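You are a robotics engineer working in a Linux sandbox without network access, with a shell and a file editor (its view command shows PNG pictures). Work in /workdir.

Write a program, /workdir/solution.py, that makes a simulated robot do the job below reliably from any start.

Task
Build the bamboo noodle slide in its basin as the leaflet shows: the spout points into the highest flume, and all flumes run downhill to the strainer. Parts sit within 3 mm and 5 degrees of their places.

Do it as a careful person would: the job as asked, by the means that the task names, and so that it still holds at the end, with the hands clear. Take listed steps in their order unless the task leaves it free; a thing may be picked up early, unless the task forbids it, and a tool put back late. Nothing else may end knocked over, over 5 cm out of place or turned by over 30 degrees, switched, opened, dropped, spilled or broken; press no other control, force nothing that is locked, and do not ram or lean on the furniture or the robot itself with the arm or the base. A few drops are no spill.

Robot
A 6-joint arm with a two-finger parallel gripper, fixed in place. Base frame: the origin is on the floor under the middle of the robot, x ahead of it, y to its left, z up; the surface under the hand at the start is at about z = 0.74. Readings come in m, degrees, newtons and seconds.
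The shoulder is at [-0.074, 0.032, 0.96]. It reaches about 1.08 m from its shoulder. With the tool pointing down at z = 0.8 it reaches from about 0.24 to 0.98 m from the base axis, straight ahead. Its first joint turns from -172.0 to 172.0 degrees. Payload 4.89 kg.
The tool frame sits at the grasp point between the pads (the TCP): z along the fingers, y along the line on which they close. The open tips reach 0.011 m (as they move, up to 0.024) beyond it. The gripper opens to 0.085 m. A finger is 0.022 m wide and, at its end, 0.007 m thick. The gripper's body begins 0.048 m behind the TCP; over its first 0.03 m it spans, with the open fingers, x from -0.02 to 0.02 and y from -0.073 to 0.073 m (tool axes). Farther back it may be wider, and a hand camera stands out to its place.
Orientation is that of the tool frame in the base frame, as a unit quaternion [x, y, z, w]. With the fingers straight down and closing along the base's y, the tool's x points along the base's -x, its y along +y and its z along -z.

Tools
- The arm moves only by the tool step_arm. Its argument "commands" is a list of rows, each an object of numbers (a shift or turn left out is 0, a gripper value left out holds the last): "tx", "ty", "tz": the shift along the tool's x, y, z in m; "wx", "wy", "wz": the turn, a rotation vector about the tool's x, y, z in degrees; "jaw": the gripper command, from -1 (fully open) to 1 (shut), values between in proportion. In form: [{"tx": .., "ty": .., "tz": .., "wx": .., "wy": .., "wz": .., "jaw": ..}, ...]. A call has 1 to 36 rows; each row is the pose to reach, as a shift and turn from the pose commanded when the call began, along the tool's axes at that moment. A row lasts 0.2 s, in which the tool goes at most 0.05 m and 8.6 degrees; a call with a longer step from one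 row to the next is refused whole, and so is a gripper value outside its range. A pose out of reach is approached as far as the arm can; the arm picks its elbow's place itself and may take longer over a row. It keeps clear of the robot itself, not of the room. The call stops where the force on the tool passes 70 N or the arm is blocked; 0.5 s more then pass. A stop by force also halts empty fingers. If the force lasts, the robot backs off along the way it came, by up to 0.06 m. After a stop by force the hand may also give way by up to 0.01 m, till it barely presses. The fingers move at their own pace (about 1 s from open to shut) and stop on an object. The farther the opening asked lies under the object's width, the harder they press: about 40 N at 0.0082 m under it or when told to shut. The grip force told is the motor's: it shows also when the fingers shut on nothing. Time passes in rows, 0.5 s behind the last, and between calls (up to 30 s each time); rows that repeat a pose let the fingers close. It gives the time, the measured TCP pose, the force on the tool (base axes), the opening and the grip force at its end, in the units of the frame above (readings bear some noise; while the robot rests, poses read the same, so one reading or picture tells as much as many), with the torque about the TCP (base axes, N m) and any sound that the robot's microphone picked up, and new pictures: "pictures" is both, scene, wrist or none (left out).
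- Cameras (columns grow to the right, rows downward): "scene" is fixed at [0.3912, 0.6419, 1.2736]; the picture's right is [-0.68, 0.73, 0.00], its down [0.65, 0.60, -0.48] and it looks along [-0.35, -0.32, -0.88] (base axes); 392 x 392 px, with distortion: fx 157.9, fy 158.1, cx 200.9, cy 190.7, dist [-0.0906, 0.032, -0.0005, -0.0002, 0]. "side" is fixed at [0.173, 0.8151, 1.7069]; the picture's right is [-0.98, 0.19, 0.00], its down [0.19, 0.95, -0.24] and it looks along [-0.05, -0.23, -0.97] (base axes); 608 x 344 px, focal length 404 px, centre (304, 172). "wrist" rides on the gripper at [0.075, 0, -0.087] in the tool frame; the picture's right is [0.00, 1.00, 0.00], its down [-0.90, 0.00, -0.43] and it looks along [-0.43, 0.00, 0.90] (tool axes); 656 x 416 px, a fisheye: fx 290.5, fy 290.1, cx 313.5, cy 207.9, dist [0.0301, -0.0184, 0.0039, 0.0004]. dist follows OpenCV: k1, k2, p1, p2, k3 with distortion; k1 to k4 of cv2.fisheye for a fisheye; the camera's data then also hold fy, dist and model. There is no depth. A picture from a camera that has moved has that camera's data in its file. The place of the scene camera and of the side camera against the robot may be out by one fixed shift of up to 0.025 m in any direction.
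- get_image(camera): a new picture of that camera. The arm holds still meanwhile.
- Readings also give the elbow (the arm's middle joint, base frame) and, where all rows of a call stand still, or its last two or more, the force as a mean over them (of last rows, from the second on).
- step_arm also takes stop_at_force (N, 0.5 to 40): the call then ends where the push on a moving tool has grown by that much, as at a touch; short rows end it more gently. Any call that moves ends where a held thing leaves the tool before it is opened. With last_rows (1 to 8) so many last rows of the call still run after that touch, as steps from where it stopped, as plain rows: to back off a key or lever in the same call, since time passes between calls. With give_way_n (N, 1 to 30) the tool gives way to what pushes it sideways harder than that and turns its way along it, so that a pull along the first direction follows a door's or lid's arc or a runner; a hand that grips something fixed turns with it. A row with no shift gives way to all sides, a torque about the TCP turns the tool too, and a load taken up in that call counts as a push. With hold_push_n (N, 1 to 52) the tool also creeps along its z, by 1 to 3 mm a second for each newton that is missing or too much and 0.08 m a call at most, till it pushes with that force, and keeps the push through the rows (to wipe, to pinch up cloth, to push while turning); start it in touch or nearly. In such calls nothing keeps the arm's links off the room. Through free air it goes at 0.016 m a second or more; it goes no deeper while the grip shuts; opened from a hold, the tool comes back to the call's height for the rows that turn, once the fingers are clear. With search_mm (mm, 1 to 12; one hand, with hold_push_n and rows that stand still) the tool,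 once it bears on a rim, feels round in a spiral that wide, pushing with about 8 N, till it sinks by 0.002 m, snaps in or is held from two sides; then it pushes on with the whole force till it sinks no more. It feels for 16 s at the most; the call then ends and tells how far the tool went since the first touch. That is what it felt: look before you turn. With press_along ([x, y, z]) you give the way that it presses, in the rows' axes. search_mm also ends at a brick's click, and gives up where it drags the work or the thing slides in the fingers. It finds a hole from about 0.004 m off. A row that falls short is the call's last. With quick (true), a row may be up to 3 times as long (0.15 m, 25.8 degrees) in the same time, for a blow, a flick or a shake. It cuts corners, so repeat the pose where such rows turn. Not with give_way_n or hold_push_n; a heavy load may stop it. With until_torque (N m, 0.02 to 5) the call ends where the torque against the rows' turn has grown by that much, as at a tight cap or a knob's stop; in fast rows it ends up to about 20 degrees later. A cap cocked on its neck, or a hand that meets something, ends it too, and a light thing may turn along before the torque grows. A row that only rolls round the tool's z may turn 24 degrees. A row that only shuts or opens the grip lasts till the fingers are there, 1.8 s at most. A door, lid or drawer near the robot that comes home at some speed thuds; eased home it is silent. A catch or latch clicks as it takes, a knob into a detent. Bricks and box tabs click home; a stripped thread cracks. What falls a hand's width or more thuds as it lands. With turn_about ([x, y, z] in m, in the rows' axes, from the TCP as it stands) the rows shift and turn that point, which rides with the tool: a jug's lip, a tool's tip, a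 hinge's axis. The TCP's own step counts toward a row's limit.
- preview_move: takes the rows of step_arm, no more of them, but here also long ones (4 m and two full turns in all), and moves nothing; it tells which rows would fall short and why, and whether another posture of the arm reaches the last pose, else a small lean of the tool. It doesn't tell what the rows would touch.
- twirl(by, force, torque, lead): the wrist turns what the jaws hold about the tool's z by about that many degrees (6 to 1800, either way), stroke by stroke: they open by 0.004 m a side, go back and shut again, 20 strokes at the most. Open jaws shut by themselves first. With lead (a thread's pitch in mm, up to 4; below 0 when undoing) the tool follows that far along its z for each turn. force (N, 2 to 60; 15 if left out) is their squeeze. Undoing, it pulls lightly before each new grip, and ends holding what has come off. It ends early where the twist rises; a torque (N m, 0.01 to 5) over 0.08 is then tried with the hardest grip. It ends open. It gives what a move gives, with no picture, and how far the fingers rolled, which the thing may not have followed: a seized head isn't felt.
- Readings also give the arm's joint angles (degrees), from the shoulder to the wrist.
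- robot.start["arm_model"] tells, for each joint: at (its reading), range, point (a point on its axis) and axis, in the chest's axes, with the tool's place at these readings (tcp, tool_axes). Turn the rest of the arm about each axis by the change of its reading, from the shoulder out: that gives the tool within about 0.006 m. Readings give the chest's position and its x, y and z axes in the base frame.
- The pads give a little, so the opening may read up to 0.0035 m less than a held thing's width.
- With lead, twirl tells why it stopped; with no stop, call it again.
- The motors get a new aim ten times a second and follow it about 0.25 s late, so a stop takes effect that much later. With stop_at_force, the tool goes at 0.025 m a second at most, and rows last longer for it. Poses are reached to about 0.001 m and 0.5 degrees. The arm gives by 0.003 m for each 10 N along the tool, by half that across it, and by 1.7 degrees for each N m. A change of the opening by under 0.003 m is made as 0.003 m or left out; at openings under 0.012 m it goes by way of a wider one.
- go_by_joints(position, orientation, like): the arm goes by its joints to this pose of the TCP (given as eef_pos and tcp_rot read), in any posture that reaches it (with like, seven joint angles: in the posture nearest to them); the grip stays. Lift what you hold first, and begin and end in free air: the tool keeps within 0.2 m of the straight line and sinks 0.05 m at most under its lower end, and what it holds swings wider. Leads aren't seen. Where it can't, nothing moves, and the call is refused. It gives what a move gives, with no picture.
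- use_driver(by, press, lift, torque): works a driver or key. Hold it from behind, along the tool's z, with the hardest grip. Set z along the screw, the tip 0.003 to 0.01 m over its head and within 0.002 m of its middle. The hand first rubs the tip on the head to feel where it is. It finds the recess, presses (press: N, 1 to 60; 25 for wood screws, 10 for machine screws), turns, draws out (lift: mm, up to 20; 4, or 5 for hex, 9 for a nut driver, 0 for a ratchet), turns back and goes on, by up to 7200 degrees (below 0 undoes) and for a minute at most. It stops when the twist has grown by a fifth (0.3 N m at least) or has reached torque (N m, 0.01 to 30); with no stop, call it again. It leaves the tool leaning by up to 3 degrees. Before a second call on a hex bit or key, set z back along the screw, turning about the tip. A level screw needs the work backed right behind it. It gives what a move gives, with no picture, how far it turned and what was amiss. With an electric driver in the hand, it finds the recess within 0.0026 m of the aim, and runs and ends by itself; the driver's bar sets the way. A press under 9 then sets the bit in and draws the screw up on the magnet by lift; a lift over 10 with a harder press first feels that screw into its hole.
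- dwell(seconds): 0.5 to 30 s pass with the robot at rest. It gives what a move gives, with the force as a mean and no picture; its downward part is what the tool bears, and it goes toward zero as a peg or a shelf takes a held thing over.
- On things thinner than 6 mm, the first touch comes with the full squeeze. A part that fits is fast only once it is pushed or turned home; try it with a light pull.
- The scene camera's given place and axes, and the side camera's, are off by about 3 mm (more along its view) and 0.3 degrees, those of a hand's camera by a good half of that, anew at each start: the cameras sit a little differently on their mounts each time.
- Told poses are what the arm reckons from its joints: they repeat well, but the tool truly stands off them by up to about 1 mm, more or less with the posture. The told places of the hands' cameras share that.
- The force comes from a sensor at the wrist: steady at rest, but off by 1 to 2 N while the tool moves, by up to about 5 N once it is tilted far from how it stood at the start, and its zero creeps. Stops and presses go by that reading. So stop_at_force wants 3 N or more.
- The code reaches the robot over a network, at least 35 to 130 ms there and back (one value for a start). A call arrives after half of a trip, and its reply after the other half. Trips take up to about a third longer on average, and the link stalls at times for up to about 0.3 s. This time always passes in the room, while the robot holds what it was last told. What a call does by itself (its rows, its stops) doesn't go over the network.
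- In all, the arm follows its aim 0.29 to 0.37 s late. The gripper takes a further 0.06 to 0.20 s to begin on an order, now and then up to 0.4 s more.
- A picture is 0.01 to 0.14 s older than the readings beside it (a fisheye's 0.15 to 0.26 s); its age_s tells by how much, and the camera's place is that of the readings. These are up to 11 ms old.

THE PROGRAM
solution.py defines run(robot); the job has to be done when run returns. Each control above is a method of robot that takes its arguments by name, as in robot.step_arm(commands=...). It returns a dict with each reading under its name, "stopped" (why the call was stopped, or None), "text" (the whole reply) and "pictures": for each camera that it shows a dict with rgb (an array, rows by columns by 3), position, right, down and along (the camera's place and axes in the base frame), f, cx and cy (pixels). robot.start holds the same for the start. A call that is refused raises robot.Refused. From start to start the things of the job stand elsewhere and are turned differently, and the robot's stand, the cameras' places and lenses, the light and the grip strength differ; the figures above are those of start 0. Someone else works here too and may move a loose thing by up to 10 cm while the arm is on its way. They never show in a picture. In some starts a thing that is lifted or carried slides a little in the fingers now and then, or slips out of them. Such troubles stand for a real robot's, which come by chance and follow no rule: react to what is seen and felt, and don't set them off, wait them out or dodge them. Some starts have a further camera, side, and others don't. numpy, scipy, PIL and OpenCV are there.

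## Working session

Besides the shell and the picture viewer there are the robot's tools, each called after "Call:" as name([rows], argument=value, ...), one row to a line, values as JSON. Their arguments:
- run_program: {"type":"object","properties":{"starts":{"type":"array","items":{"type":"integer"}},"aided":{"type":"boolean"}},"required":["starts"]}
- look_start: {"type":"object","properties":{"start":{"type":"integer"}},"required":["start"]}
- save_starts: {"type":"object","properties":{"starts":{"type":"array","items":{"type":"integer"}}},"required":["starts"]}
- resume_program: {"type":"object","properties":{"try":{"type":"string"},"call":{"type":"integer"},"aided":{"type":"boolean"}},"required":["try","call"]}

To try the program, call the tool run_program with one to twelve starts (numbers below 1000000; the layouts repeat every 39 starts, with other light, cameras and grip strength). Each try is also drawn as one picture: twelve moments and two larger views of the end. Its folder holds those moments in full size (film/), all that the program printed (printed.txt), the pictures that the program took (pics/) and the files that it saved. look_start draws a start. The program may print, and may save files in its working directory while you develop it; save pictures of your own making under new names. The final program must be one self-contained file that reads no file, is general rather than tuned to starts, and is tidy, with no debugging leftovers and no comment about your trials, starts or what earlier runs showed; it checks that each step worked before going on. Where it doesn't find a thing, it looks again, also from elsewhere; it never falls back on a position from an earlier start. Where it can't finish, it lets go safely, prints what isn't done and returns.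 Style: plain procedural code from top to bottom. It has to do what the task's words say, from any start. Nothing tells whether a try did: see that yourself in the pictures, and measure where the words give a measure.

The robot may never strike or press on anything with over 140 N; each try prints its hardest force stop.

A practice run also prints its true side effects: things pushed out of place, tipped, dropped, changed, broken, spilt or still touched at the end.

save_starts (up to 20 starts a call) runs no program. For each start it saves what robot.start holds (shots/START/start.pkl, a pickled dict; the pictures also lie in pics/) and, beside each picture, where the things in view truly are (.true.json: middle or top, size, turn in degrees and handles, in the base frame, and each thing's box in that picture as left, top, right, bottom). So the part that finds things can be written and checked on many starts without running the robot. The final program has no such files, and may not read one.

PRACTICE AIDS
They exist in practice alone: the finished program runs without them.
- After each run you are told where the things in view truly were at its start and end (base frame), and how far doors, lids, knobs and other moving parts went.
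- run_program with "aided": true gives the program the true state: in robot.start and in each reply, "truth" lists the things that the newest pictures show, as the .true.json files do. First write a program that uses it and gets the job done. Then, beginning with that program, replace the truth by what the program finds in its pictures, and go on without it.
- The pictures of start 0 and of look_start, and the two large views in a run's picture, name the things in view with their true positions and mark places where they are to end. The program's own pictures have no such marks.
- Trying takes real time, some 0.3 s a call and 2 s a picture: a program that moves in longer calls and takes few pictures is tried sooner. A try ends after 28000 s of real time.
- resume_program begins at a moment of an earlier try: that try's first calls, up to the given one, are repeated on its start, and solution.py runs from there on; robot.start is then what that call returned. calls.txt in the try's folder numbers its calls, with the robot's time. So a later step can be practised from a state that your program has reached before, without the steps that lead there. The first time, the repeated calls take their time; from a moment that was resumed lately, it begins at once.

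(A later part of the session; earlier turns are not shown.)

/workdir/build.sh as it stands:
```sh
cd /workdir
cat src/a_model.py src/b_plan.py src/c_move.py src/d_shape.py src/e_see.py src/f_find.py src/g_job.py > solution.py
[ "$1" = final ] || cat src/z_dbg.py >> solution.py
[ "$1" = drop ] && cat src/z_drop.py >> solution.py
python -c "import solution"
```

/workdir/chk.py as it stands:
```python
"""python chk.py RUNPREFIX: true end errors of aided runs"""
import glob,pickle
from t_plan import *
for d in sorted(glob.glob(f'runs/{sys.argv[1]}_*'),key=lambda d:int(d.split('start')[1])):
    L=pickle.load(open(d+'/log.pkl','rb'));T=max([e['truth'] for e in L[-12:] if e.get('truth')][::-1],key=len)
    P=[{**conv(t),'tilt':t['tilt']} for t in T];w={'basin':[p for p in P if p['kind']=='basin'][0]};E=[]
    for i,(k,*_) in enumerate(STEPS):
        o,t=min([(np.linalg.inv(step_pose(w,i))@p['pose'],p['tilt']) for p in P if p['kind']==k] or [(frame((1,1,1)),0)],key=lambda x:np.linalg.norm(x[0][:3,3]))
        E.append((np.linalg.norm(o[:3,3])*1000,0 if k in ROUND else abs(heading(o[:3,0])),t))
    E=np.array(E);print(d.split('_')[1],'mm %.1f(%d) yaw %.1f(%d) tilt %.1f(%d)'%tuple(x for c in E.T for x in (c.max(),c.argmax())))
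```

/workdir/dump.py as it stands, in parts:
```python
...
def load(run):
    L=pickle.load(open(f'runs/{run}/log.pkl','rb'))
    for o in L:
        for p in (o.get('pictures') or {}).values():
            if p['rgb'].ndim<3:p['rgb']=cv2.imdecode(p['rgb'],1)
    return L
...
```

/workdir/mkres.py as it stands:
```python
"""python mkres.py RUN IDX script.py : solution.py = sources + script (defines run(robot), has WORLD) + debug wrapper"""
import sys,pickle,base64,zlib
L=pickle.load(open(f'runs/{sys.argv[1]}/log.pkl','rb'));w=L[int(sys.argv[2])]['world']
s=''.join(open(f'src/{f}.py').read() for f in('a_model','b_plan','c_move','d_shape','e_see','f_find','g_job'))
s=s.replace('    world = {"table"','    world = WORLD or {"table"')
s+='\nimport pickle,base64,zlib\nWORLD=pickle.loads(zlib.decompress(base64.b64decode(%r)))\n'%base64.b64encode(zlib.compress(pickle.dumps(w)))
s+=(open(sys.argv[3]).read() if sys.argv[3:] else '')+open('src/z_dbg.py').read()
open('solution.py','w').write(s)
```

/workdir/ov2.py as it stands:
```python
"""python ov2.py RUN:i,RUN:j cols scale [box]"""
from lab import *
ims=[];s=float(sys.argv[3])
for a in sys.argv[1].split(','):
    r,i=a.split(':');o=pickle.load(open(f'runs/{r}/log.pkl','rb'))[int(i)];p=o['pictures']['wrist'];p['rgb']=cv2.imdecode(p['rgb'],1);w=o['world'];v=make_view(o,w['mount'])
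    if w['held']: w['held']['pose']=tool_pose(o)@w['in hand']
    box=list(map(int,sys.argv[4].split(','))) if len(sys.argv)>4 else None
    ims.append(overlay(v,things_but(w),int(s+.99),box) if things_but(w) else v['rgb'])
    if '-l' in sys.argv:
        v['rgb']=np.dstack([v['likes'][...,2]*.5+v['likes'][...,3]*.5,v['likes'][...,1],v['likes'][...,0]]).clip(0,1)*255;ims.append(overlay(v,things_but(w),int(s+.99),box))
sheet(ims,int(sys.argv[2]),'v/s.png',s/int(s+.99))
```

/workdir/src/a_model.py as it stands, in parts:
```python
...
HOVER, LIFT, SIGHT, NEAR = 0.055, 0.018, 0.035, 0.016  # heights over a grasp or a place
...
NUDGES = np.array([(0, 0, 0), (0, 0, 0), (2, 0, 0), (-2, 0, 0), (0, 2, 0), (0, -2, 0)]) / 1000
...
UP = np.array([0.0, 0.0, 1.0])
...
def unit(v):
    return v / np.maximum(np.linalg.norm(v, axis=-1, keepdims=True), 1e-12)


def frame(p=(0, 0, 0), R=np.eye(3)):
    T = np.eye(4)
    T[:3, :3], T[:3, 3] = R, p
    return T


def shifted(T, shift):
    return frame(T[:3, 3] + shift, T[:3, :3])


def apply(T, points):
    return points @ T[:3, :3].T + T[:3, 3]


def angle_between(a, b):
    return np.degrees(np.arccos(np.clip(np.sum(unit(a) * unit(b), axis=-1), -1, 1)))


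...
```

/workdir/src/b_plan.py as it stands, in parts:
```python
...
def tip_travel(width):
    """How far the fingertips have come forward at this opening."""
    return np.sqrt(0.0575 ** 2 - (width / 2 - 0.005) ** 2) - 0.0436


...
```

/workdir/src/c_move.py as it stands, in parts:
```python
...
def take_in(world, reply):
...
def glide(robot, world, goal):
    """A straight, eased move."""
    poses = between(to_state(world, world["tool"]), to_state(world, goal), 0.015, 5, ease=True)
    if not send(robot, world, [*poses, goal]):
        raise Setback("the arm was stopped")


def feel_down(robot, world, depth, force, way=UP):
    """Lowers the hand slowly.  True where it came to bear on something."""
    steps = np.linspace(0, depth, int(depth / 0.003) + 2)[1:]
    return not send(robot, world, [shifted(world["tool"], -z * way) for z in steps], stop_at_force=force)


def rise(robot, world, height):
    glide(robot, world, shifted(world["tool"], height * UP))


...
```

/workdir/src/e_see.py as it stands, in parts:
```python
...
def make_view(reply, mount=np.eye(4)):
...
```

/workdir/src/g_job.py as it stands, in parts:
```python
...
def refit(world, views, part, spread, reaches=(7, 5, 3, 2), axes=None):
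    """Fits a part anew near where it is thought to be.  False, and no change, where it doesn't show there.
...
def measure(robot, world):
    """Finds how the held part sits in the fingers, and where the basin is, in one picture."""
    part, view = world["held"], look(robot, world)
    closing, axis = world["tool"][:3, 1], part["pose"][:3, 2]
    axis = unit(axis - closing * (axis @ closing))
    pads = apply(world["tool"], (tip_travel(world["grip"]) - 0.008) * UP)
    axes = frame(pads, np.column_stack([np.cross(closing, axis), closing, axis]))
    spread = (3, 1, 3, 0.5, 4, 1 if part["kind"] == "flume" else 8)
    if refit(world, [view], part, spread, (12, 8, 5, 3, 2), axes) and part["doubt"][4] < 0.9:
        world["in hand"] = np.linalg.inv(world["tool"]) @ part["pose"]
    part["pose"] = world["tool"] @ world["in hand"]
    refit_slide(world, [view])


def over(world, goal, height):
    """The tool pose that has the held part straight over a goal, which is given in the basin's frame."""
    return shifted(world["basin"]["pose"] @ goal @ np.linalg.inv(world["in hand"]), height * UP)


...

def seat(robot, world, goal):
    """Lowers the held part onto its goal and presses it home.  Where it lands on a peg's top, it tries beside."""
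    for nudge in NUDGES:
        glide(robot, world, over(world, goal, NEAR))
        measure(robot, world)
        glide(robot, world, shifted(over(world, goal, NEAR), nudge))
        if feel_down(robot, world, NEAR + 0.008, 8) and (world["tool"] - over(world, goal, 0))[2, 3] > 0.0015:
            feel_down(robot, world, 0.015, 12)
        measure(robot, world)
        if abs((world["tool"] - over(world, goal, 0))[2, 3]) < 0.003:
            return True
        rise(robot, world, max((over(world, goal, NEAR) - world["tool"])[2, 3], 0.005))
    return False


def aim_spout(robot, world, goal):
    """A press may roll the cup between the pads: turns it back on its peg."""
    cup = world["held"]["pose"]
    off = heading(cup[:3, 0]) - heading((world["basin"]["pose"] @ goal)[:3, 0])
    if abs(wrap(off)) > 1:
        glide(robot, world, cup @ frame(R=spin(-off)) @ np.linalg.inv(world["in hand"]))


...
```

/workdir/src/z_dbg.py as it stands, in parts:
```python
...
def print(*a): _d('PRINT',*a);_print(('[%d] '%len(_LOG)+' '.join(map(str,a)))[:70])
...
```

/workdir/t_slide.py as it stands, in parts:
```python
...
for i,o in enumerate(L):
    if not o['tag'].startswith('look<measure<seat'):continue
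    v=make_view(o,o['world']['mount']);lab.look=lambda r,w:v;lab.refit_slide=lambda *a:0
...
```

```bash
cd /workdir && cat > t_roll.py <<'E'
import pickle,glob,sys,copy
for f in('a_model','b_plan','c_move','d_shape','e_see','f_find','g_job'): exec(open(f'src/{f}.py').read())
R=[]
for d in sorted(sum([glob.glob(f'runs/{a}*') for a in sys.argv[1:]],[])):
    L=pickle.load(open(d+'/log.pkl','rb'))
    for i,o in enumerate(L):
        w=o.get('world')
        if not(w and 'measure' in o['tag'] and w['held'] and w['held']['kind']=='flume' and o.get('truth')):continue
        if 'carry' not in o['tag'] and 'start55' not in d:continue
        p=o['pictures']['wrist'];p['rgb']=cv2.imdecode(p['rgb'],1);take_in(w,o);v=make_view(o,w['mount']);part=w['held'];P0=part['pose']
        t=min([t for t in o['truth'] if 'flume' in t['name']],key=lambda t:np.linalg.norm(t['centre']-P0[:3,3]))
        closing, axis = w["tool"][:3, 1], part["pose"][:3, 2];roll=90-angle_between(closing,axis)
        axis = unit(axis - closing * (axis @ closing));pads = apply(w["tool"], (tip_travel(w["grip"]) - 0.008) * UP)
        axes = frame(pads, np.column_stack([np.cross(closing, axis), closing, axis]));out=[]
        for sp in(.5,5):
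            part['pose']=P0;ok=refit(w,[v],part,(3,1,3,sp,4,1),(12,8,5,3,2),axes)
            e=(apply(part['pose'],np.array([0,0,.025]))-t['centre'])*1000
            out+=[part.get('rating',0),angle_between(part['pose'][:3,2],UP),part['doubt'][3],np.hypot(*e[:2])]
        R.append([abs(roll),t['tilt'],*out])
        if t['tilt']>0 or out[5]>1.5 or abs(roll)>4:print(d[5:],i,'roll %.0f w %.1f true %d | %.2f %.1f %.2f e%.1f | %.2f %.1f %.2f e%.1f'%(roll,o['gripper_width']*1000,t['tilt'],*out))
R=np.array(R);k=R[:,1]==0;print(len(R),np.quantile(R[k][:,[3,5,7,9]],[.5,.9,1],axis=0).round(1))
E
python t_roll.py 020 019 014
```

```text
014_start12 207 roll 0 w 41.6 true 1 | 0.88 0.1 0.49 e0.8 | 0.86 1.4 2.14 e1.1
014_start16 92 roll -8 w 41.7 true 0 | 0.88 0.2 0.49 e1.4 | 0.88 0.0 1.90 e1.4
014_start16 163 roll -0 w 41.7 true 1 | 0.87 0.5 0.49 e0.7 | 0.87 0.6 2.36 e0.7
014_start16 215 roll 8 w 41.3 true 0 | 0.77 1.2 0.46 e0.6 | 0.74 0.3 1.14 e0.4
014_start17 150 roll -0 w 41.6 true 3 | 0.87 0.8 0.49 e0.7 | 0.88 2.0 2.04 e0.5
014_start18 138 roll 0 w 41.4 true 1 | 0.85 0.4 0.49 e0.6 | 0.85 0.6 2.36 e0.9
014_start2 113 roll 0 w 41.3 true 5 | 0.77 0.6 0.47 e2.1 | 0.77 3.6 1.27 e1.4
014_start2 182 roll -0 w 41.6 true 1 | 0.88 0.2 0.49 e1.3 | 0.88 0.4 2.09 e1.4
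014_start2 234 roll 0 w 41.6 true 1 | 0.84 0.3 0.47 e0.5 | 0.84 0.6 1.24 e0.4
014_start21 165 roll -0 w 41.6 true 1 | 0.73 0.3 0.47 e0.9 | 0.73 0.4 1.28 e0.9
014_start21 223 roll -0 w 41.6 true 1 | 0.81 0.3 0.47 e0.5 | 0.80 0.4 1.23 e0.5
014_start22 86 roll 0 w 41.6 true 1 | 0.81 0.4 0.46 e1.7 | 0.81 0.5 1.20 e1.7
014_start22 135 roll -0 w 41.6 true 1 | 0.89 0.3 0.49 e1.7 | 0.89 0.3 2.03 e1.7
014_start22 227 roll -0 w 41.6 true 1 | 0.88 0.7 0.49 e1.0 | 0.88 1.1 2.07 e1.3
014_start24 254 roll -0 w 41.8 true 1 | 0.82 0.5 0.46 e0.9 | 0.82 0.3 1.17 e1.0
014_start6 102 roll -0 w 41.2 true 5 | 0.87 0.3 0.49 e0.6 | 0.86 3.5 2.17 e0.7
014_start8 139 roll 1 w 41.7 true 1 | 0.75 0.4 0.47 e1.9 | 0.75 0.4 1.32 e1.9
014_start8 192 roll -0 w 41.7 true 1 | 0.81 0.2 0.47 e1.5 | 0.81 0.9 1.34 e1.4
019_start33 258 roll 8 w 41.3 true 0 | 0.84 0.3 0.47 e0.6 | 0.84 0.1 1.26 e0.6
019_start34 108 roll 0 w 41.6 true 1 | 0.87 0.3 0.49 e0.4 | 0.87 0.7 2.09 e0.5
019_start36 171 roll -5 w 4.1 true 6 | 0.83 5.0 0.22 e1.4 | 0.84 5.6 0.21 e1.4
019_start36 173 roll -0 w 4.1 true 1 | 0.84 0.3 0.20 e1.2 | 0.83 0.5 0.22 e1.2
019_start36 253 roll -0 w 41.4 true 1 | 0.84 0.2 0.49 e0.2 | 0.84 0.7 1.91 e0.4
019_start37 91 roll -0 w 41.6 true 0 | 0.78 0.2 0.47 e1.2 | 0.78 1.5 1.32 e1.5
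019_start37 171 roll -5 w 4.0 true 6 | 0.83 5.3 0.23 e0.8 | 0.84 5.7 0.22 e0.8
019_start37 272 roll 6 w 4.0 true 6 | 0.79 4.1 0.31 e1.6 | 0.89 6.2 0.23 e0.3
019_start37 274 roll 2 w 4.0 true 2 | 0.84 1.2 0.28 e0.6 | 0.86 1.5 0.29 e0.6
020_start38 91 roll 0 w 41.6 true 1 | 0.87 0.6 0.49 e1.5 | 0.87 0.8 2.16 e1.7
020_start38 205 roll 0 w 41.6 true 1 | 0.83 0.3 0.46 e1.5 | 0.83 0.4 1.19 e1.4
020_start40 144 roll 0 w 41.6 true 1 | 0.90 0.3 0.49 e0.7 | 0.90 1.2 2.12 e0.7
020_start43 238 roll -0 w 41.4 true 0 | 0.81 1.7 0.48 e2.0 | 0.82 3.0 1.64 e2.6
020_start46 88 roll 0 w 41.8 true 1 | 0.78 0.4 0.47 e1.8 | 0.78 0.4 1.24 e1.8
020_start46 144 roll -0 w 41.8 true 1 | 0.89 0.5 0.49 e1.0 | 0.89 0.5 2.10 e1.0
020_start46 200 roll -0 w 41.8 true 1 | 0.77 0.6 0.46 e0.4 | 0.77 0.8 1.22 e0.5
020_start49 90 roll -0 w 41.6 true 1 | 0.80 0.5 0.46 e1.3 | 0.80 1.4 1.06 e1.0
020_start52 147 roll 0 w 41.6 true 1 | 0.89 0.2 0.49 e0.7 | 0.89 0.5 2.24 e0.8
020_start52 202 roll -0 w 41.6 true 1 | 0.82 0.4 0.47 e0.6 | 0.82 0.5 1.37 e0.6
020_start55 89 roll -0 w 41.6 true 5 | 0.80 0.8 0.48 e3.0 | 0.81 4.4 1.31 e1.9
020_start55 91 roll 0 w 41.6 true 5 | 0.80 0.4 0.48 e2.2 | 0.80 5.0 1.33 e1.0
020_start55 94 roll 1 w 41.6 true 3 | 0.78 0.2 0.48 e2.3 | 0.78 2.7 1.49 e1.7
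020_start55 143 roll 0 w 41.6 true 2 | 0.86 0.3 0.49 e1.9 | 0.86 0.3 2.00 e2.0
020_start55 145 roll 0 w 41.6 true 1 | 0.87 0.1 0.49 e1.5 | 0.87 0.7 2.08 e1.3
020_start55 148 roll 0 w 41.6 true 1 | 0.90 0.2 0.49 e2.0 | 0.90 0.5 2.09 e1.9
020_start55 199 roll 8 w 41.1 true 5 | 0.84 0.4 0.48 e1.5 | 0.84 5.8 1.26 e1.0
020_start55 201 roll 9 w 41.1 true 5 | 0.85 0.5 0.48 e1.4 | 0.84 5.1 1.26 e0.2
020_start55 205 roll 9 w 39.5 true 16 | 0.71 2.5 0.49 e3.9 | 0.72 12.6 1.54 e1.3
020_start55 208 roll 11 w 39.5 true 13 | 0.71 0.4 0.49 e4.4 | 0.74 9.8 1.56 e1.5
020_start58 100 roll 0 w 41.6 true 1 | 0.77 0.3 0.46 e1.7 | 0.77 0.8 1.10 e1.5
020_start58 156 roll -0 w 41.6 true 1 | 0.86 0.1 0.48 e1.9 | 0.86 1.0 1.91 e2.1
020_start58 211 roll -0 w 41.6 true 1 | 0.83 0.2 0.46 e1.4 | 0.83 0.9 1.14 e1.4
020_start61 92 roll -0 w 41.7 true 1 | 0.76 0.1 0.47 e1.1 | 0.79 4.3 1.85 e1.8
020_start61 146 roll -0 w 41.7 true 1 | 0.87 0.1 0.49 e0.9 | 0.87 0.1 2.19 e0.9
020_start61 203 roll -0 w 41.7 true 1 | 0.76 0.2 0.47 e1.0 | 0.77 0.9 1.26 e0.9
020_start67 93 roll -0 w 41.6 true 1 | 0.79 0.7 0.47 e1.0 | 0.79 2.0 1.37 e1.0
020_start67 149 roll 0 w 41.6 true 1 | 0.91 0.3 0.48 e1.0 | 0.90 1.7 1.80 e1.3
020_start70 93 roll 0 w 41.6 true 1 | 0.75 0.3 0.48 e0.3 | 0.75 1.3 1.46 e0.2
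020_start70 149 roll 0 w 41.6 true 0 | 0.89 0.1 0.49 e1.8 | 0.90 2.0 2.31 e2.0
90 [[0.3 1.  0.6 1.1]
 [0.5 1.7 1.3 1.7]
 [1.7 2.  3.  2.6]]
```

```bash
cd /workdir && python - <<'E'
import glob,re
for f in sorted(glob.glob('runs/0[12][0-9]*/dbg.txt')):
    if int(f[5:8])<12:continue
    T=open(f).read().split('\n');out=[]
    for i,l in enumerate(T):
        if l.startswith('STEP'):k=l.split()[2][:3]
        m=re.match(r'\s+depth \[(.*?)\]',l)
        if m and i+2<len(T) and 'depth' in T[i+2]:out.append('%s %s>%s'%(k,m[1].split(', ')[2],re.match(r'\s+depth \[(.*?)\]',T[i+2])[1].split(', ')[2]))
    if out and int(f[5:8])>=16:print(f[5:16],'; '.join(out))
E
python ov2.py 020_start55:216,020_start55:220 2 1.0
```

```text
016_start23 flu 4.5>0.8; flu 2.0>1.4
016_start25 str 4.8>1.3; sho 11.2>0.7
016_start26 sho 11.8>0.8
016_start30 sho 10.6>0.8
020_start38 sho 10.3>0.2
020_start43 flu 3.1>2.9
020_start49 flu 1.6>1.4
020_start55 flu 10.5>9.4
```

View /workdir/v/s.png

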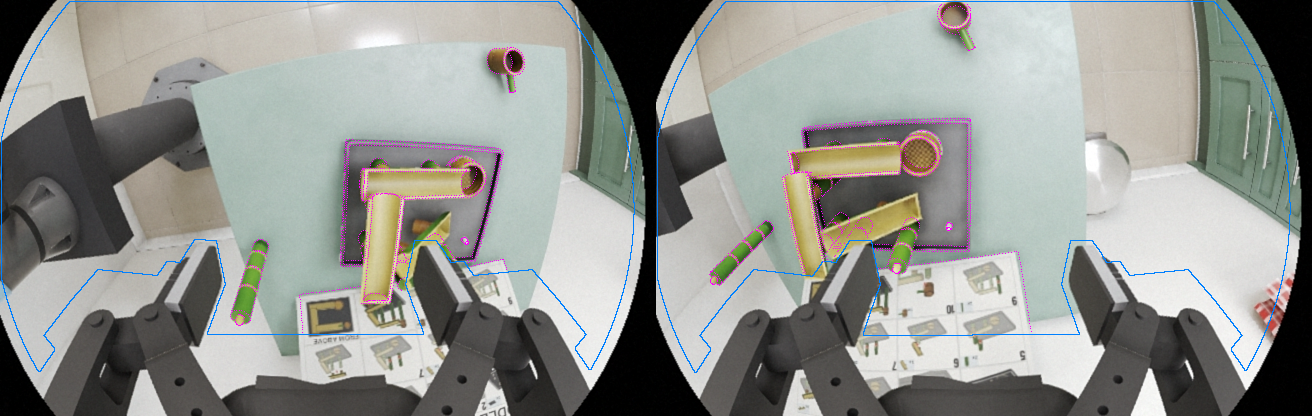

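```bash
cd /workdir && python - <<'E'
import glob,re
R=[]
for f in sorted(glob.glob('runs/0[12][0-9]*/dbg.txt')):
    if int(f[5:8])<14:continue
    g=None
    for l in open(f):
        if l.startswith('STEP'):k=l.split()[2][:3];g=None
        m=re.match(r' *(\d+) \S+ (\S+) .* w (\S+)',l)
        if not m:continue
        if m[2].startswith('set_opening<take'):g=float(m[3])
        elif g and 'measure<seat' in m[2] and g-float(m[3])>.0004:R.append((f[5:16],k,m[1],round((g-float(m[3]))*1000,1)))
print(R)
s=open('src/g_job.py').read()
def rep(a,b):
    global s
    assert s.count(a)==1,a
    s=s.replace(a,b)
rep('''    spread = (3, 1, 3, 0.5, 4, 1 if part["kind"] == "flume" else 8)
''','''    spread = (3, 1, 3, 3, 4, 1) if part["kind"] == "flume" else (3, 1, 3, 0.5, 4, 8)
''')
i=s.index('def seat(');j=s.index('def aim_spout')
s=s[:i]+'''def height_over(world, goal):
    return (world["tool"] - over(world, goal, 0))[2, 3]


def seat(robot, world, goal):
    """Lowers the held part onto its goal and presses it home.  Where it lands on a peg's top, it tries beside.

    A flume is pressed harder only once it is well on its pegs, as it would else roll out of the fingers.
    """
    on_pegs = 0.006 if world["held"]["kind"] == "flume" else NEAR
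    for nudge in NUDGES:
        glide(robot, world, over(world, goal, NEAR))
        measure(robot, world)
        glide(robot, world, shifted(over(world, goal, NEAR), nudge))
        if feel_down(robot, world, NEAR + 0.008, 8) and 0.0015 < height_over(world, goal) < on_pegs:
            feel_down(robot, world, 0.015, 12)
        measure(robot, world)
        if abs(height_over(world, goal)) < 0.003:
            return True
        rise(robot, world, max(NEAR - height_over(world, goal), 0.005))
        if world["opening"] < world["grip"] - 0.001:  # it has begun to roll and needs a new grip
            break
    return False


'''+s[j:]
open('src/g_job.py','w').write(s)
E
grep -A12 "STEP 0" runs/020_start61/dbg.txt | grep -v slide | cut -c1-140 | tail -6; python mkres.py 020_start55 199
```

```text
[('014_start18', 'ris', '214', 0.4), ('014_start2/', 'str', '45', 0.7), ('016_start31', 'sho', '88', 0.4), ('016_start31', 'sho', '91', 0.4), ('020_start55', 'med', '109', 0.5), ('020_start55', 'med', '112', 0.5), ('020_start55', 'flu', '205', 1.6), ('020_start55', 'flu', '208', 1.6), ('020_start70', 'str', '43', 0.4)]
 32 102.5 look<take<transfer [0.1098, 0.8265, 0.7734] F [-0.1, -0.2, 0.6] w 0.0725  
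      refit strainer True 15626 0.99 0.90 d [-0.2, 0.3, 0.0, 0.0, -0.0, -0.0] err [0.4, -0.9, 0.0]  tilt 0/0.0
 33 104.7 set_opening<take<transfer [0.1097, 0.8265, 0.7736] F [-0.2, -0.3, 0.6] w 0.0543  
 34 105.9 glide<rise<take [0.1095, 0.8266, 0.7907] F [-0.2, -0.5, -0.6] w 0.054  
 35 109.4 travel<carry<transfer [0.168, 0.5805, 0.8174] F [0.2, -0.2, -0.1] w 0.054  
 36 110.2 look<measure<carry [0.1679, 0.5806, 0.8175] F [0.1, 0.0, 0.1] w 0.054  
```

Call:
resume_program(try="020_start55", call=199, aided=true)

```text
start 55: the program ran to its end; ended at 629 s after 80 calls; force stops 0; side effects: none; picture: runs/021_start55/film.png
truly, at the start (base frame, m): somen slide basin middle [0.188, 0.657, 0.75], turned -100.0 degrees; short bamboo post middle [0.147, 0.469, 0.759], turned 175.0 degrees; short bamboo post middle [0.028, 0.534, 0.759], turned 6.0 degrees; bamboo flume middle [0.012, 0.665, 0.765], turned -89.0 degrees; medium bamboo post middle [0.286, 0.465, 0.78], turned 58.0 degrees; medium bamboo post middle [0.018, 0.415, 0.78], turned -88.0 degrees; bamboo flume middle [0.201, 0.848, 0.765], turned 3.0 degrees; tall bamboo post middle [0.205, 0.461, 0.801], turned -108.0 degrees; tall bamboo post middle [0.157, 0.412, 0.801], turned -82.0 degrees; bamboo flume middle [0.203, 0.92, 0.765], turned 2.0 degrees; bamboo riser middle [0.218, 0.383, 0.829], turned -104.0 degrees; spout cup middle [-0.02, 0.81, 0.763], turned 16.0 degrees; noodle strainer middle [0.008, 0.912, 0.757], turned -176.0 degrees; slide leaflet middle [0.436, 0.629, 0.873], turned -90.0 degrees
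truly, at the end (base frame, m): somen slide basin middle [0.188, 0.657, 0.75], turned -100.0 degrees; short bamboo post middle [0.122, 0.671, 0.767], turned 120.0 degrees; short bamboo post middle [0.108, 0.592, 0.767], turned -4.0 degrees; bamboo flume middle [0.187, 0.568, 0.843], turned 170.0 degrees; medium bamboo post middle [0.147, 0.575, 0.788], turned 92.0 degrees; medium bamboo post middle [0.225, 0.561, 0.788], turned -99.0 degrees; bamboo flume middle [0.115, 0.631, 0.801], turned 80.0 degrees; tall bamboo post middle [0.241, 0.6, 0.809], turned -106.0 degrees; tall bamboo post middle [0.256, 0.679, 0.809], turned -79.0 degrees; bamboo flume middle [0.248, 0.64, 0.885], turned -100.0 degrees; bamboo riser middle [0.266, 0.739, 0.837], turned -93.0 degrees; spout cup middle [0.264, 0.725, 0.939], turned -100.0 degrees; noodle strainer middle [0.138, 0.726, 0.765], turned 175.0 degrees; slide leaflet middle [0.436, 0.629, 0.873], turned -90.0 degrees
```

```bash
cd /workdir && python chk.py 021; python ev.py 021 | cut -c1-200; sh build.sh
```

```text
start55 mm 1.3(8) yaw 0.0(6) tilt 0.0(0)
start55 cpu 10 None:slid1mm/4d
```

Call:
run_program(starts=[78,81,83,84,87,89,92,93,95,98,101,104], aided=true)

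```text
start 78: the program ran to its end; ended at 640 s after 294 calls; force stops 0; side effects: none; picture: runs/022_start78/film.png
truly, at the start (base frame, m): somen slide basin middle [0.252, 0.562, 0.75], turned -90.0 degrees; short bamboo post middle [0.14, 0.401, 0.759], turned 100.0 degrees; short bamboo post middle [0.139, 0.319, 0.759], turned 142.0 degrees; bamboo flume middle [0.063, 0.545, 0.765], turned -91.0 degrees; medium bamboo post middle [0.254, 0.328, 0.78], turned 179.0 degrees; medium bamboo post middle [0.308, 0.357, 0.78], turned 116.0 degrees; bamboo flume middle [0.286, 0.749, 0.765], turned -1.0 degrees; tall bamboo post middle [0.223, 0.398, 0.801], turned -73.0 degrees; tall bamboo post middle [0.202, 0.31, 0.801], turned -63.0 degrees; bamboo flume middle [0.275, 0.813, 0.765], turned 4.0 degrees; bamboo riser middle [0.353, 0.279, 0.829], turned -66.0 degrees; spout cup middle [0.058, 0.673, 0.763], turned -150.0 degrees; noodle strainer middle [0.143, 0.787, 0.757], turned -26.0 degrees
truly, at the end (base frame, m): somen slide basin middle [0.252, 0.562, 0.75], turned -90.0 degrees; short bamboo post middle [0.184, 0.484, 0.767], turned 85.0 degrees; short bamboo post middle [0.184, 0.564, 0.767], turned 112.0 degrees; bamboo flume middle [0.184, 0.523, 0.801], turned 90.0 degrees; medium bamboo post middle [0.306, 0.475, 0.788], turned -165.0 degrees; medium bamboo post middle [0.226, 0.474, 0.788], turned 130.0 degrees; bamboo flume middle [0.266, 0.474, 0.843], turned -180.0 degrees; tall bamboo post middle [0.314, 0.516, 0.809], turned -90.0 degrees; tall bamboo post middle [0.314, 0.596, 0.809], turned -49.0 degrees; bamboo flume middle [0.314, 0.556, 0.885], turned -90.0 degrees; bamboo riser middle [0.313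, 0.658, 0.837], turned -36.0 degrees; spout cup middle [0.313, 0.642, 0.939], turned -91.0 degrees; noodle strainer middle [0.19, 0.621, 0.765], turned -42.0 degrees; slide leaflet middle [0.48, 0.556, 0.873], turned -88.0 degrees
[151] Setback: the flume could not be set in its place.

start 81: the program ran to its end; ended at 562 s after 261 calls; force stops 0; side effects: none; picture: runs/022_start81/film.png
truly, at the start (base frame, m): somen slide basin middle [0.577, 0.392, 0.75], turned -141.0 degrees; short bamboo post middle [0.338, 0.319, 0.759], turned 39.0 degrees; short bamboo post middle [0.416, 0.281, 0.759], turned 60.0 degrees; bamboo flume middle [0.457, 0.547, 0.765], turned -155.0 degrees; medium bamboo post middle [0.384, 0.444, 0.78], turned -42.0 degrees; medium bamboo post middle [0.513, 0.17, 0.78], turned 23.0 degrees; bamboo flume middle [0.722, 0.505, 0.765], turned -47.0 degrees; tall bamboo post middle [0.357, 0.373, 0.801], turned -123.0 degrees; tall bamboo post middle [0.374, 0.253, 0.801], turned -131.0 degrees; bamboo flume middle [0.785, 0.576, 0.765], turned 119.0 degrees; bamboo riser middle [0.435, 0.198, 0.829], turned -164.0 degrees; spout cup middle [0.568, 0.645, 0.763], turned 119.0 degrees; noodle strainer middle [0.641, 0.693, 0.757], turned -132.0 degrees; slide leaflet middle [0.758, 0.222, 0.873], turned -135.0 degrees
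truly, at the end (base frame, m): somen slide basin middle [0.577, 0.392, 0.75], turned -141.0 degrees; short bamboo post middle [0.536, 0.446, 0.767], turned 2.0 degrees; short bamboo post middle [0.473, 0.395, 0.767], turned 86.0 degrees; bamboo flume middle [0.517, 0.326, 0.843], turned 130.0 degrees; medium bamboo post middle [0.543, 0.295, 0.788], turned -63.0 degrees; medium bamboo post middle [0.493, 0.356, 0.788], turned 44.0 degrees; bamboo flume middle [0.504, 0.421, 0.801], turned 39.0 degrees; tall bamboo post middle [0.581, 0.315, 0.809], turned 170.0 degrees; tall bamboo post middle [0.643, 0.366, 0.809], turned -135.0 degrees; bamboo flume middle [0.611, 0.341, 0.885], turned -140.0 degrees; bamboo riser middle [0.69, 0.405, 0.837], turned -156.0 degrees; spout cup middle [0.678, 0.396, 0.939], turned -140.0 degrees; noodle strainer middle [0.584, 0.478, 0.765], turned -137.0 degrees; slide leaflet middle [0.758, 0.222, 0.873], turned -135.0 degrees

start 83: the program ran to its end; ended at 573 s after 260 calls; force stops 0; side effects: none; picture: runs/022_start83/film.png
truly, at the start (base frame, m): somen slide basin middle [0.185, 0.575, 0.75], turned 92.0 degrees; short bamboo post middle [0.016, 0.35, 0.759], turned -43.0 degrees; short bamboo post middle [0.072, 0.401, 0.759], turned -50.0 degrees; bamboo flume middle [0.021, 0.576, 0.765], turned -92.0 degrees; medium bamboo post middle [-0.008, 0.415, 0.78], turned -152.0 degrees; medium bamboo post middle [-0.04, 0.58, 0.78], turned 136.0 degrees; bamboo flume middle [0.198, 0.743, 0.765], turned 1.0 degrees; tall bamboo post middle [0.258, 0.405, 0.801], turned -67.0 degrees; tall bamboo post middle [0.133, 0.353, 0.801], turned -129.0 degrees; bamboo flume middle [0.212,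 0.818, 0.765], turned -8.0 degrees; bamboo riser middle [0.291, 0.332, 0.829], turned -61.0 degrees; spout cup middle [0.012, 0.76, 0.763], turned 12.0 degrees; noodle strainer middle [0.038, 0.848, 0.757], turned -74.0 degrees; slide leaflet middle [0.422, 0.584, 0.873], turned -89.0 degrees
truly, at the end (base frame, m): somen slide basin middle [0.185, 0.575, 0.75], turned 92.0 degrees; short bamboo post middle [0.25, 0.655, 0.767], turned -70.0 degrees; short bamboo post middle [0.253, 0.575, 0.767], turned -63.0 degrees; bamboo flume middle [0.168, 0.662, 0.843], turned 2.0 degrees; medium bamboo post middle [0.208, 0.664, 0.788], turned -165.0 degrees; medium bamboo post middle [0.128, 0.662, 0.788], turned 121.0 degrees; bamboo flume middle [0.252, 0.615, 0.801], turned -88.0 degrees; tall bamboo post middle [0.122, 0.619, 0.809], turned -48.0 degrees; tall bamboo post middle [0.124, 0.539, 0.809], turned -115.0 degrees; bamboo flume middle [0.123, 0.58, 0.885], turned 92.0 degrees; bamboo riser middle [0.126, 0.478, 0.837], turned -33.0 degrees; spout cup middle [0.125, 0.493, 0.939], turned 92.0 degrees; noodle strainer middle [0.249, 0.518, 0.765], turned -103.0 degrees; slide leaflet middle [0.422, 0.584, 0.873], turned -89.0 degrees

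start 84: the program ran to its end; ended at 568 s after 268 calls; force stops 0; side effects: none; picture: runs/022_start84/film.png
truly, at the start (base frame, m): somen slide basin middle [0.246, 0.546, 0.75], turned -90.0 degrees; short bamboo post middle [0.326, 0.376, 0.759], turned 56.0 degrees; short bamboo post middle [0.118, 0.303, 0.759], turned 100.0 degrees; bamboo flume middle [0.069, 0.56, 0.765], turned -88.0 degrees; medium bamboo post middle [0.421, 0.292, 0.78], turned -71.0 degrees; medium bamboo post middle [0.187, 0.35, 0.78], turned 93.0 degrees; bamboo flume middle [0.222, 0.736, 0.765], turned -7.0 degrees; tall bamboo post middle [0.137, 0.373, 0.801], turned -83.0 degrees; tall bamboo post middle [0.306, 0.324, 0.801], turned -92.0 degrees; bamboo flume middle [0.277, 0.812, 0.765], turned 3.0 degrees; bamboo riser middle [0.274, 0.381, 0.829], turned -103.0 degrees; spout cup middle [0.03, 0.713, 0.763], turned 83.0 degrees; noodle strainer middle [0.148, 0.821, 0.757], turned -179.0 degrees
truly, at the end (base frame, m): somen slide basin middle [0.246, 0.546, 0.75], turned -90.0 degrees; short bamboo post middle [0.178, 0.548, 0.767], turned -80.0 degrees; short bamboo post middle [0.177, 0.468, 0.767], turned 99.0 degrees; bamboo flume middle [0.178, 0.508, 0.801], turned 90.0 degrees; medium bamboo post middle [0.298, 0.457, 0.788], turned -40.0 degrees; medium bamboo post middle [0.219, 0.457, 0.788], turned 107.0 degrees; bamboo flume middle [0.259, 0.458, 0.843], turned 180.0 degrees; tall bamboo post middle [0.307, 0.499, 0.809], turned -97.0 degrees; tall bamboo post middle [0.308, 0.579, 0.809], turned -77.0 degrees; bamboo flume middle [0.308, 0.538, 0.885], turned -90.0 degrees; bamboo riser middle [0.308, 0.64, 0.837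], turned -88.0 degrees; spout cup middle [0.309, 0.625, 0.939], turned -89.0 degrees; noodle strainer middle [0.185, 0.605, 0.765], turned -177.0 degrees; slide leaflet middle [0.482, 0.536, 0.873], turned -91.0 degrees

start 87: the program ran to its end; ended at 570 s after 260 calls; force stops 0; side effects: none; picture: runs/022_start87/film.png
truly, at the start (base frame, m): somen slide basin middle [0.518, 0.334, 0.75], turned -135.0 degrees; short bamboo post middle [0.474, 0.031, 0.759], turned -78.0 degrees; short bamboo post middle [0.268, 0.243, 0.759], turned 120.0 degrees; bamboo flume middle [0.395, 0.47, 0.765], turned 26.0 degrees; medium bamboo post middle [0.231, 0.29, 0.78], turned 89.0 degrees; medium bamboo post middle [0.377, 0.22, 0.78], turned -143.0 degrees; bamboo flume middle [0.679, 0.448, 0.765], turned 131.0 degrees; tall bamboo post middle [0.326, 0.345, 0.801], turned -104.0 degrees; tall bamboo post middle [0.323, 0.174, 0.801], turned -120.0 degrees; bamboo flume middle [0.711, 0.536, 0.765], turned -39.0 degrees; bamboo riser middle [0.46, 0.118, 0.829], turned -141.0 degrees; spout cup middle [0.566, 0.524, 0.763], turned 132.0 degrees; noodle strainer middle [0.566, 0.64, 0.757], turned -2.0 degrees
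truly, at the end (base frame, m): somen slide basin middle [0.518, 0.334, 0.75], turned -135.0 degrees; short bamboo post middle [0.471, 0.384, 0.767], turned 2.0 degrees; short bamboo post middle [0.415, 0.328, 0.767], turned 105.0 degrees; bamboo flume middle [0.466, 0.263, 0.843], turned 135.0 degrees; medium bamboo post middle [0.494, 0.234, 0.788], turned 60.0 degrees; medium bamboo post middle [0.438, 0.291, 0.788], turned -84.0 degrees; bamboo flume middle [0.443, 0.356, 0.801], turned 45.0 degrees; tall bamboo post middle [0.529, 0.259, 0.809], turned -163.0 degrees; tall bamboo post middle [0.586, 0.315, 0.809], turned -103.0 degrees; bamboo flume middle [0.557, 0.287, 0.885], turned -135.0 degrees; bamboo riser middle [0.629, 0.357, 0.837], turned -136.0 degrees; spout cup middle [0.619, 0.347, 0.939], turned -135.0 degrees; noodle strainer middle [0.516, 0.42, 0.765], turned -27.0 degrees; slide leaflet middle [0.719, 0.174, 0.873], turned -135.0 degrees

start 89: the program ran to its end; ended at 536 s after 260 calls; force stops 0; side effects: none; picture: runs/022_start89/film.png
truly, at the start (base frame, m): somen slide basin middle [0.57, 0.36, 0.75], turned -133.0 degrees; short bamboo post middle [0.348, 0.394, 0.759], turned 132.0 degrees; short bamboo post middle [0.275, 0.328, 0.759], turned 146.0 degrees; bamboo flume middle [0.443, 0.498, 0.765], turned -137.0 degrees; medium bamboo post middle [0.515, 0.065, 0.78], turned -151.0 degrees; medium bamboo post middle [0.458, 0.207, 0.78], turned 33.0 degrees; bamboo flume middle [0.679, 0.51, 0.765], turned -42.0 degrees; tall bamboo post middle [0.392, 0.3, 0.801], turned -147.0 degrees; tall bamboo post middle [0.378, 0.239, 0.801], turned -132.0 degrees; bamboo flume middle [0.751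, 0.547, 0.765], turned -55.0 degrees; bamboo riser middle [0.424, 0.124, 0.829], turned -114.0 degrees; spout cup middle [0.549, 0.582, 0.763], turned -132.0 degrees; noodle strainer middle [0.608, 0.671, 0.757], turned 68.0 degrees; slide leaflet middle [0.731, 0.195, 0.873], turned -135.0 degrees
truly, at the end (base frame, m): somen slide basin middle [0.57, 0.36, 0.75], turned -133.0 degrees; short bamboo post middle [0.467, 0.35, 0.767], turned 117.0 degrees; short bamboo post middle [0.521, 0.409, 0.767], turned 126.0 degrees; bamboo flume middle [0.52, 0.287, 0.843], turned 137.0 degrees; medium bamboo post middle [0.549, 0.26, 0.788], turned -135.0 degrees; medium bamboo post middle [0.491, 0.314, 0.788], turned 67.0 degrees; bamboo flume middle [0.494, 0.379, 0.801], turned 47.0 degrees; tall bamboo post middle [0.584, 0.285, 0.809], turned -177.0 degrees; tall bamboo post middle [0.638, 0.343, 0.809], turned -134.0 degrees; bamboo flume middle [0.611, 0.314, 0.885], turned -133.0 degrees; bamboo riser middle [0.68, 0.387, 0.837], turned -101.0 degrees; spout cup middle [0.67, 0.377, 0.939], turned -133.0 degrees; noodle strainer middle [0.565, 0.446, 0.765], turned 55.0 degrees; slide leaflet middle [0.731, 0.195, 0.873], turned -135.0 degrees

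start 92: the program ran to its end; ended at 583 s after 277 calls; force stops 0; side effects: none; picture: runs/022_start92/film.png
truly, at the start (base frame, m): somen slide basin middle [0.533, 0.351, 0.75], turned 44.0 degrees; short bamboo post middle [0.25, 0.289, 0.759], turned 139.0 degrees; short bamboo post middle [0.352, 0.232, 0.759], turned 46.0 degrees; bamboo flume middle [0.335, 0.395, 0.765], turned -136.0 degrees; medium bamboo post middle [0.397, 0.206, 0.78], turned 14.0 degrees; medium bamboo post middle [0.382, 0.153, 0.78], turned -40.0 degrees; bamboo flume middle [0.685, 0.444, 0.765], turned -47.0 degrees; tall bamboo post middle [0.452, 0.176, 0.801], turned -125.0 degrees; tall bamboo post middle [0.334, 0.292, 0.801], turned -112.0 degrees; bamboo flume middle [0.725, 0.518, 0.765], turned 134.0 degrees; bamboo riser middle [0.358, 0.099, 0.829], turned -143.0 degrees; spout cup middle [0.434, 0.503, 0.763], turned -140.0 degrees; noodle strainer middle [0.512, 0.56, 0.757], turned -32.0 degrees; slide leaflet middle [0.696, 0.16, 0.873], turned -135.0 degrees
truly, at the end (base frame, m): somen slide basin middle [0.533, 0.351, 0.75], turned 44.0 degrees; short bamboo post middle [0.637, 0.356, 0.767], turned 123.0 degrees; short bamboo post middle [0.579, 0.301, 0.767], turned 121.0 degrees; bamboo flume middle [0.587, 0.422, 0.843], turned -46.0 degrees; medium bamboo post middle [0.614, 0.393, 0.788], turned 42.0 degrees; medium bamboo post middle [0.559, 0.451, 0.788], turned -7.0 degrees; bamboo flume middle [0.608, 0.328, 0.801], turned -136.0 degrees; tall bamboo post middle [0.524, 0.427, 0.809], turned -97.0 degrees; tall bamboo post middle [0.466, 0.372, 0.809], turned -115.0 degrees; bamboo flume middle [0.495, 0.399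, 0.885], turned 44.0 degrees; bamboo riser middle [0.422, 0.329, 0.837], turned -103.0 degrees; spout cup middle [0.433, 0.339, 0.939], turned 44.0 degrees; noodle strainer middle [0.534, 0.265, 0.765], turned -64.0 degrees; slide leaflet middle [0.696, 0.16, 0.873], turned -135.0 degrees
[81] Setback: the short post may not sit right.

start 93: the program ran to its end; ended at 567 s after 262 calls; force stops 0; side effects: none; picture: runs/022_start93/film.png
truly, at the start (base frame, m): somen slide basin middle [0.207, 0.643, 0.75], turned -91.0 degrees; short bamboo post middle [0.04, 0.524, 0.759], turned 41.0 degrees; short bamboo post middle [0.015, 0.395, 0.759], turned -105.0 degrees; bamboo flume middle [0.012, 0.646, 0.765], turned -89.0 degrees; medium bamboo post middle [-0.02, 0.51, 0.78], turned 30.0 degrees; medium bamboo post middle [0.068, 0.443, 0.78], turned 3.0 degrees; bamboo flume middle [0.182, 0.825, 0.765], turned 169.0 degrees; tall bamboo post middle [0.151, 0.449, 0.801], turned -104.0 degrees; tall bamboo post middle [0.162, 0.382, 0.801], turned -110.0 degrees; bamboo flume middle [0.202, 0.907, 0.765], turned 3.0 degrees; bamboo riser middle [0.276, 0.425, 0.829], turned -113.0 degrees; spout cup middle [0.046, 0.83, 0.763], turned -176.0 degrees; noodle strainer middle [0.0, 0.903, 0.757], turned 89.0 degrees
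truly, at the end (base frame, m): somen slide basin middle [0.207, 0.643, 0.75], turned -91.0 degrees; short bamboo post middle [0.137, 0.567, 0.767], turned 25.0 degrees; short bamboo post middle [0.138, 0.647, 0.767], turned -106.0 degrees; bamboo flume middle [0.219, 0.555, 0.843], turned 179.0 degrees; medium bamboo post middle [0.259, 0.554, 0.788], turned -5.0 degrees; medium bamboo post middle [0.179, 0.556, 0.788], turned 14.0 degrees; bamboo flume middle [0.137, 0.607, 0.801], turned 89.0 degrees; tall bamboo post middle [0.268, 0.596, 0.809], turned -120.0 degrees; tall bamboo post middle [0.269, 0.676, 0.809], turned -97.0 degrees; bamboo flume middle [0.269, 0.636, 0.885], turned -91.0 degrees; bamboo riser middle [0.271, 0.736, 0.837], turned -98.0 degrees; spout cup middle [0.27, 0.722, 0.939], turned -93.0 degrees; noodle strainer middle [0.146, 0.704, 0.765], turned 73.0 degrees; slide leaflet middle [0.429, 0.655, 0.873], turned -90.0 degrees

start 95: the program ran to its end; ended at 736 s after 328 calls; force stops 0; side effects: none; picture: runs/022_start95/film.png
truly, at the start (base frame, m): somen slide basin middle [0.247, 0.597, 0.75], turned -94.0 degrees; short bamboo post middle [0.066, 0.44, 0.759], turned 35.0 degrees; short bamboo post middle [0.241, 0.399, 0.759], turned 17.0 degrees; bamboo flume middle [0.076, 0.558, 0.765], turned -87.0 degrees; medium bamboo post middle [0.455, 0.34, 0.78], turned -101.0 degrees; medium bamboo post middle [0.078, 0.704, 0.78], turned -1.0 degrees; bamboo flume middle [0.206, 0.791, 0.765], turned -8.0 degrees; tall bamboo post middle [0.171, 0.41, 0.801], turned -101.0 degrees; tall bamboo post middle [0.264, 0.344, 0.801], turned -76.0 degrees; bamboo flume middle [0.231, 0.87, 0.765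], turned -2.0 degrees; bamboo riser middle [0.347, 0.401, 0.829], turned -105.0 degrees; spout cup middle [0.012, 0.725, 0.763], turned -93.0 degrees; noodle strainer middle [0.034, 0.837, 0.757], turned -176.0 degrees; slide leaflet middle [0.482, 0.61, 0.873], turned -89.0 degrees
truly, at the end (base frame, m): somen slide basin middle [0.247, 0.597, 0.75], turned -94.0 degrees; short bamboo post middle [0.173, 0.525, 0.767], turned -5.0 degrees; short bamboo post middle [0.179, 0.604, 0.767], turned 44.0 degrees; bamboo flume middle [0.176, 0.565, 0.801], turned 86.0 degrees; medium bamboo post middle [0.294, 0.506, 0.788], turned -75.0 degrees; medium bamboo post middle [0.214, 0.511, 0.788], turned -18.0 degrees; bamboo flume middle [0.307, 0.587, 0.885], turned -93.0 degrees; tall bamboo post middle [0.31, 0.627, 0.809], turned 7.0 degrees; tall bamboo post middle [0.306, 0.547, 0.809], turned -99.0 degrees; bamboo flume middle [0.254, 0.509, 0.843], turned 176.0 degrees; bamboo riser middle [0.315, 0.687, 0.837], turned -105.0 degrees; spout cup middle [0.313, 0.673, 0.939], turned -93.0 degrees; noodle strainer middle [0.188, 0.661, 0.765], turned 166.0 degrees; slide leaflet middle [0.482, 0.61, 0.873], turned -89.0 degrees
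[89] Setback: the fingers did not get round the flume.
[186] Setback: the tall post slipped out of the fingers.
[234] aside flume

start 98: the program ran to its end; ended at 568 s after 261 calls; force stops 0; side effects: none; picture: runs/022_start98/film.png
truly, at the start (base frame, m): somen slide basin middle [0.23, 0.603, 0.75], turned -90.0 degrees; short bamboo post middle [0.403, 0.364, 0.759], turned -178.0 degrees; short bamboo post middle [0.044, 0.408, 0.759], turned 45.0 degrees; bamboo flume middle [0.048, 0.575, 0.765], turned -125.0 degrees; medium bamboo post middle [0.189, 0.41, 0.78], turned -179.0 degrees; medium bamboo post middle [0.055, 0.343, 0.78], turned -108.0 degrees; bamboo flume middle [0.265, 0.791, 0.765], turned -12.0 degrees; tall bamboo post middle [0.144, 0.409, 0.801], turned -105.0 degrees; tall bamboo post middle [0.297, 0.433, 0.801], turned -64.0 degrees; bamboo flume middle [0.167, 0.871, 0.765], turned -3.0 degrees; bamboo riser middle [0.276, 0.373, 0.829], turned -75.0 degrees; spout cup middle [0.065, 0.763, 0.763], turned -128.0 degrees; noodle strainer middle [0.042, 0.87, 0.757], turned 0.0 degrees
truly, at the end (base frame, m): somen slide basin middle [0.23, 0.603, 0.75], turned -90.0 degrees; short bamboo post middle [0.161, 0.605, 0.767], turned -149.0 degrees; short bamboo post middle [0.161, 0.526, 0.767], turned 16.0 degrees; bamboo flume middle [0.243, 0.515, 0.843], turned 180.0 degrees; medium bamboo post middle [0.203, 0.515, 0.788], turned 165.0 degrees; medium bamboo post middle [0.283, 0.515, 0.788], turned -124.0 degrees; bamboo flume middle [0.161, 0.566, 0.801], turned 90.0 degrees; tall bamboo post middle [0.291, 0.637, 0.809], turned -104.0 degrees; tall bamboo post middle [0.292, 0.557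, 0.809], turned -51.0 degrees; bamboo flume middle [0.292, 0.596, 0.885], turned -90.0 degrees; bamboo riser middle [0.292, 0.698, 0.837], turned -61.0 degrees; spout cup middle [0.292, 0.683, 0.939], turned -90.0 degrees; noodle strainer middle [0.168, 0.662, 0.765], turned -17.0 degrees; slide leaflet middle [0.469, 0.616, 0.873], turned -88.0 degrees

start 101: the program ran to its end; ended at 657 s after 270 calls; force stops 0; side effects: none; picture: runs/022_start101/film.png
truly, at the start (base frame, m): somen slide basin middle [0.226, 0.611, 0.75], turned -90.0 degrees; short bamboo post middle [0.134, 0.36, 0.759], turned 23.0 degrees; short bamboo post middle [0.071, 0.481, 0.759], turned 41.0 degrees; bamboo flume middle [0.057, 0.642, 0.765], turned -98.0 degrees; medium bamboo post middle [0.401, 0.38, 0.78], turned -173.0 degrees; medium bamboo post middle [0.252, 0.361, 0.78], turned -101.0 degrees; bamboo flume middle [0.242, 0.801, 0.765], turned -3.0 degrees; tall bamboo post middle [0.336, 0.446, 0.801], turned -61.0 degrees; tall bamboo post middle [0.182, 0.415, 0.801], turned -59.0 degrees; bamboo flume middle [0.233, 0.869, 0.765], turned -2.0 degrees; bamboo riser middle [0.28, 0.443, 0.829], turned -116.0 degrees; spout cup middle [0.036, 0.78, 0.763], turned 172.0 degrees; noodle strainer middle [0.077, 0.854, 0.757], turned 89.0 degrees; slide leaflet middle [0.475, 0.663, 0.873], turned -90.0 degrees
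truly, at the end (base frame, m): somen slide basin middle [0.226, 0.611, 0.751], turned -90.0 degrees; short bamboo post middle [0.157, 0.613, 0.767], turned 23.0 degrees; short bamboo post middle [0.156, 0.533, 0.767], turned 24.0 degrees; bamboo flume middle [0.156, 0.574, 0.801], turned 90.0 degrees; medium bamboo post middle [0.199, 0.523, 0.788], turned -119.0 degrees; medium bamboo post middle [0.279, 0.523, 0.788], turned -89.0 degrees; bamboo flume middle [0.238, 0.523, 0.843], turned 180.0 degrees; tall bamboo post middle [0.366, 0.527, 0.753], turned 0.0 degrees; tall bamboo post middle [0.287, 0.564, 0.809], turned -77.0 degrees; bamboo flume middle [0.233, 0.869, 0.765], turned -2.0 degrees; bamboo riser middle [0.224, 0.402, 0.829], turned -119.0 degrees; spout cup middle [0.036, 0.78, 0.763], turned 172.0 degrees; noodle strainer middle [0.163, 0.67, 0.765], turned 80.0 degrees; slide leaflet middle [0.475, 0.663, 0.873], turned -90.0 degrees
[190] Setback: the tall post slipped out of the fingers.
[200] aside riser
[219] Setback: no tall post can be brought to its place.
[229] Setback: no tall post can be brought to its place.
[239] Setback: no tall post can be brought to its place.
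[249] Setback: no tall post can be brought to its place.
[259] Setback: no tall post can be brought to its place.
[269] Setback: no tall post can be brought to its place.
[271] Not done: step 9 (tall post), step 10 (flume), step 11 (riser),

start 104: the program ran to its end; ended at 603 s after 274 calls; force stops 0; side effects: none; picture: runs/022_start104/film.png
truly, at the start (base frame, m): somen slide basin middle [0.483, 0.299, 0.75], turned -135.0 degrees; short bamboo post middle [0.214, 0.275, 0.759], turned -155.0 degrees; short bamboo post middle [0.32, 0.157, 0.759], turned -123.0 degrees; bamboo flume middle [0.345, 0.432, 0.765], turned -137.0 degrees; medium bamboo post middle [0.263, 0.308, 0.78], turned -155.0 degrees; medium bamboo post middle [0.135, 0.212, 0.78], turned 155.0 degrees; bamboo flume middle [0.637, 0.404, 0.765], turned -41.0 degrees; tall bamboo post middle [0.349, 0.108, 0.801], turned -124.0 degrees; tall bamboo post middle [0.221, 0.21, 0.801], turned -122.0 degrees; bamboo flume middle [0.741, 0.414, 0.765], turned -55.0 degrees; bamboo riser middle [0.405, 0.091, 0.829], turned -136.0 degrees; spout cup middle [0.449, 0.523, 0.763], turned 76.0 degrees; noodle strainer middle [0.538, 0.608, 0.757], turned -56.0 degrees
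truly, at the end (base frame, m): somen slide basin middle [0.483, 0.299, 0.75], turned -135.0 degrees; short bamboo post middle [0.38, 0.292, 0.767], turned -104.0 degrees; short bamboo post middle [0.436, 0.349, 0.767], turned -152.0 degrees; bamboo flume middle [0.43, 0.228, 0.843], turned 135.0 degrees; medium bamboo post middle [0.402, 0.256, 0.788], turned -157.0 degrees; medium bamboo post middle [0.458, 0.199, 0.788], turned 122.0 degrees; bamboo flume middle [0.408, 0.321, 0.801], turned 45.0 degrees; tall bamboo post middle [0.494, 0.223, 0.809], turned -92.0 degrees; tall bamboo post middle [0.551, 0.28, 0.809], turned -124.0 degrees; bamboo flume middle [0.522, 0.251, 0.885], turned -135.0 degrees; bamboo riser middle [0.593, 0.322, 0.837], turned -117.0 degrees; spout cup middle [0.583, 0.312, 0.939], turned -135.0 degrees; noodle strainer middle [0.481, 0.385, 0.765], turned -72.0 degrees; slide leaflet middle [0.65, 0.123, 0.873], turned -134.0 degrees
[47] Setback: the short post is gone from its place.
```

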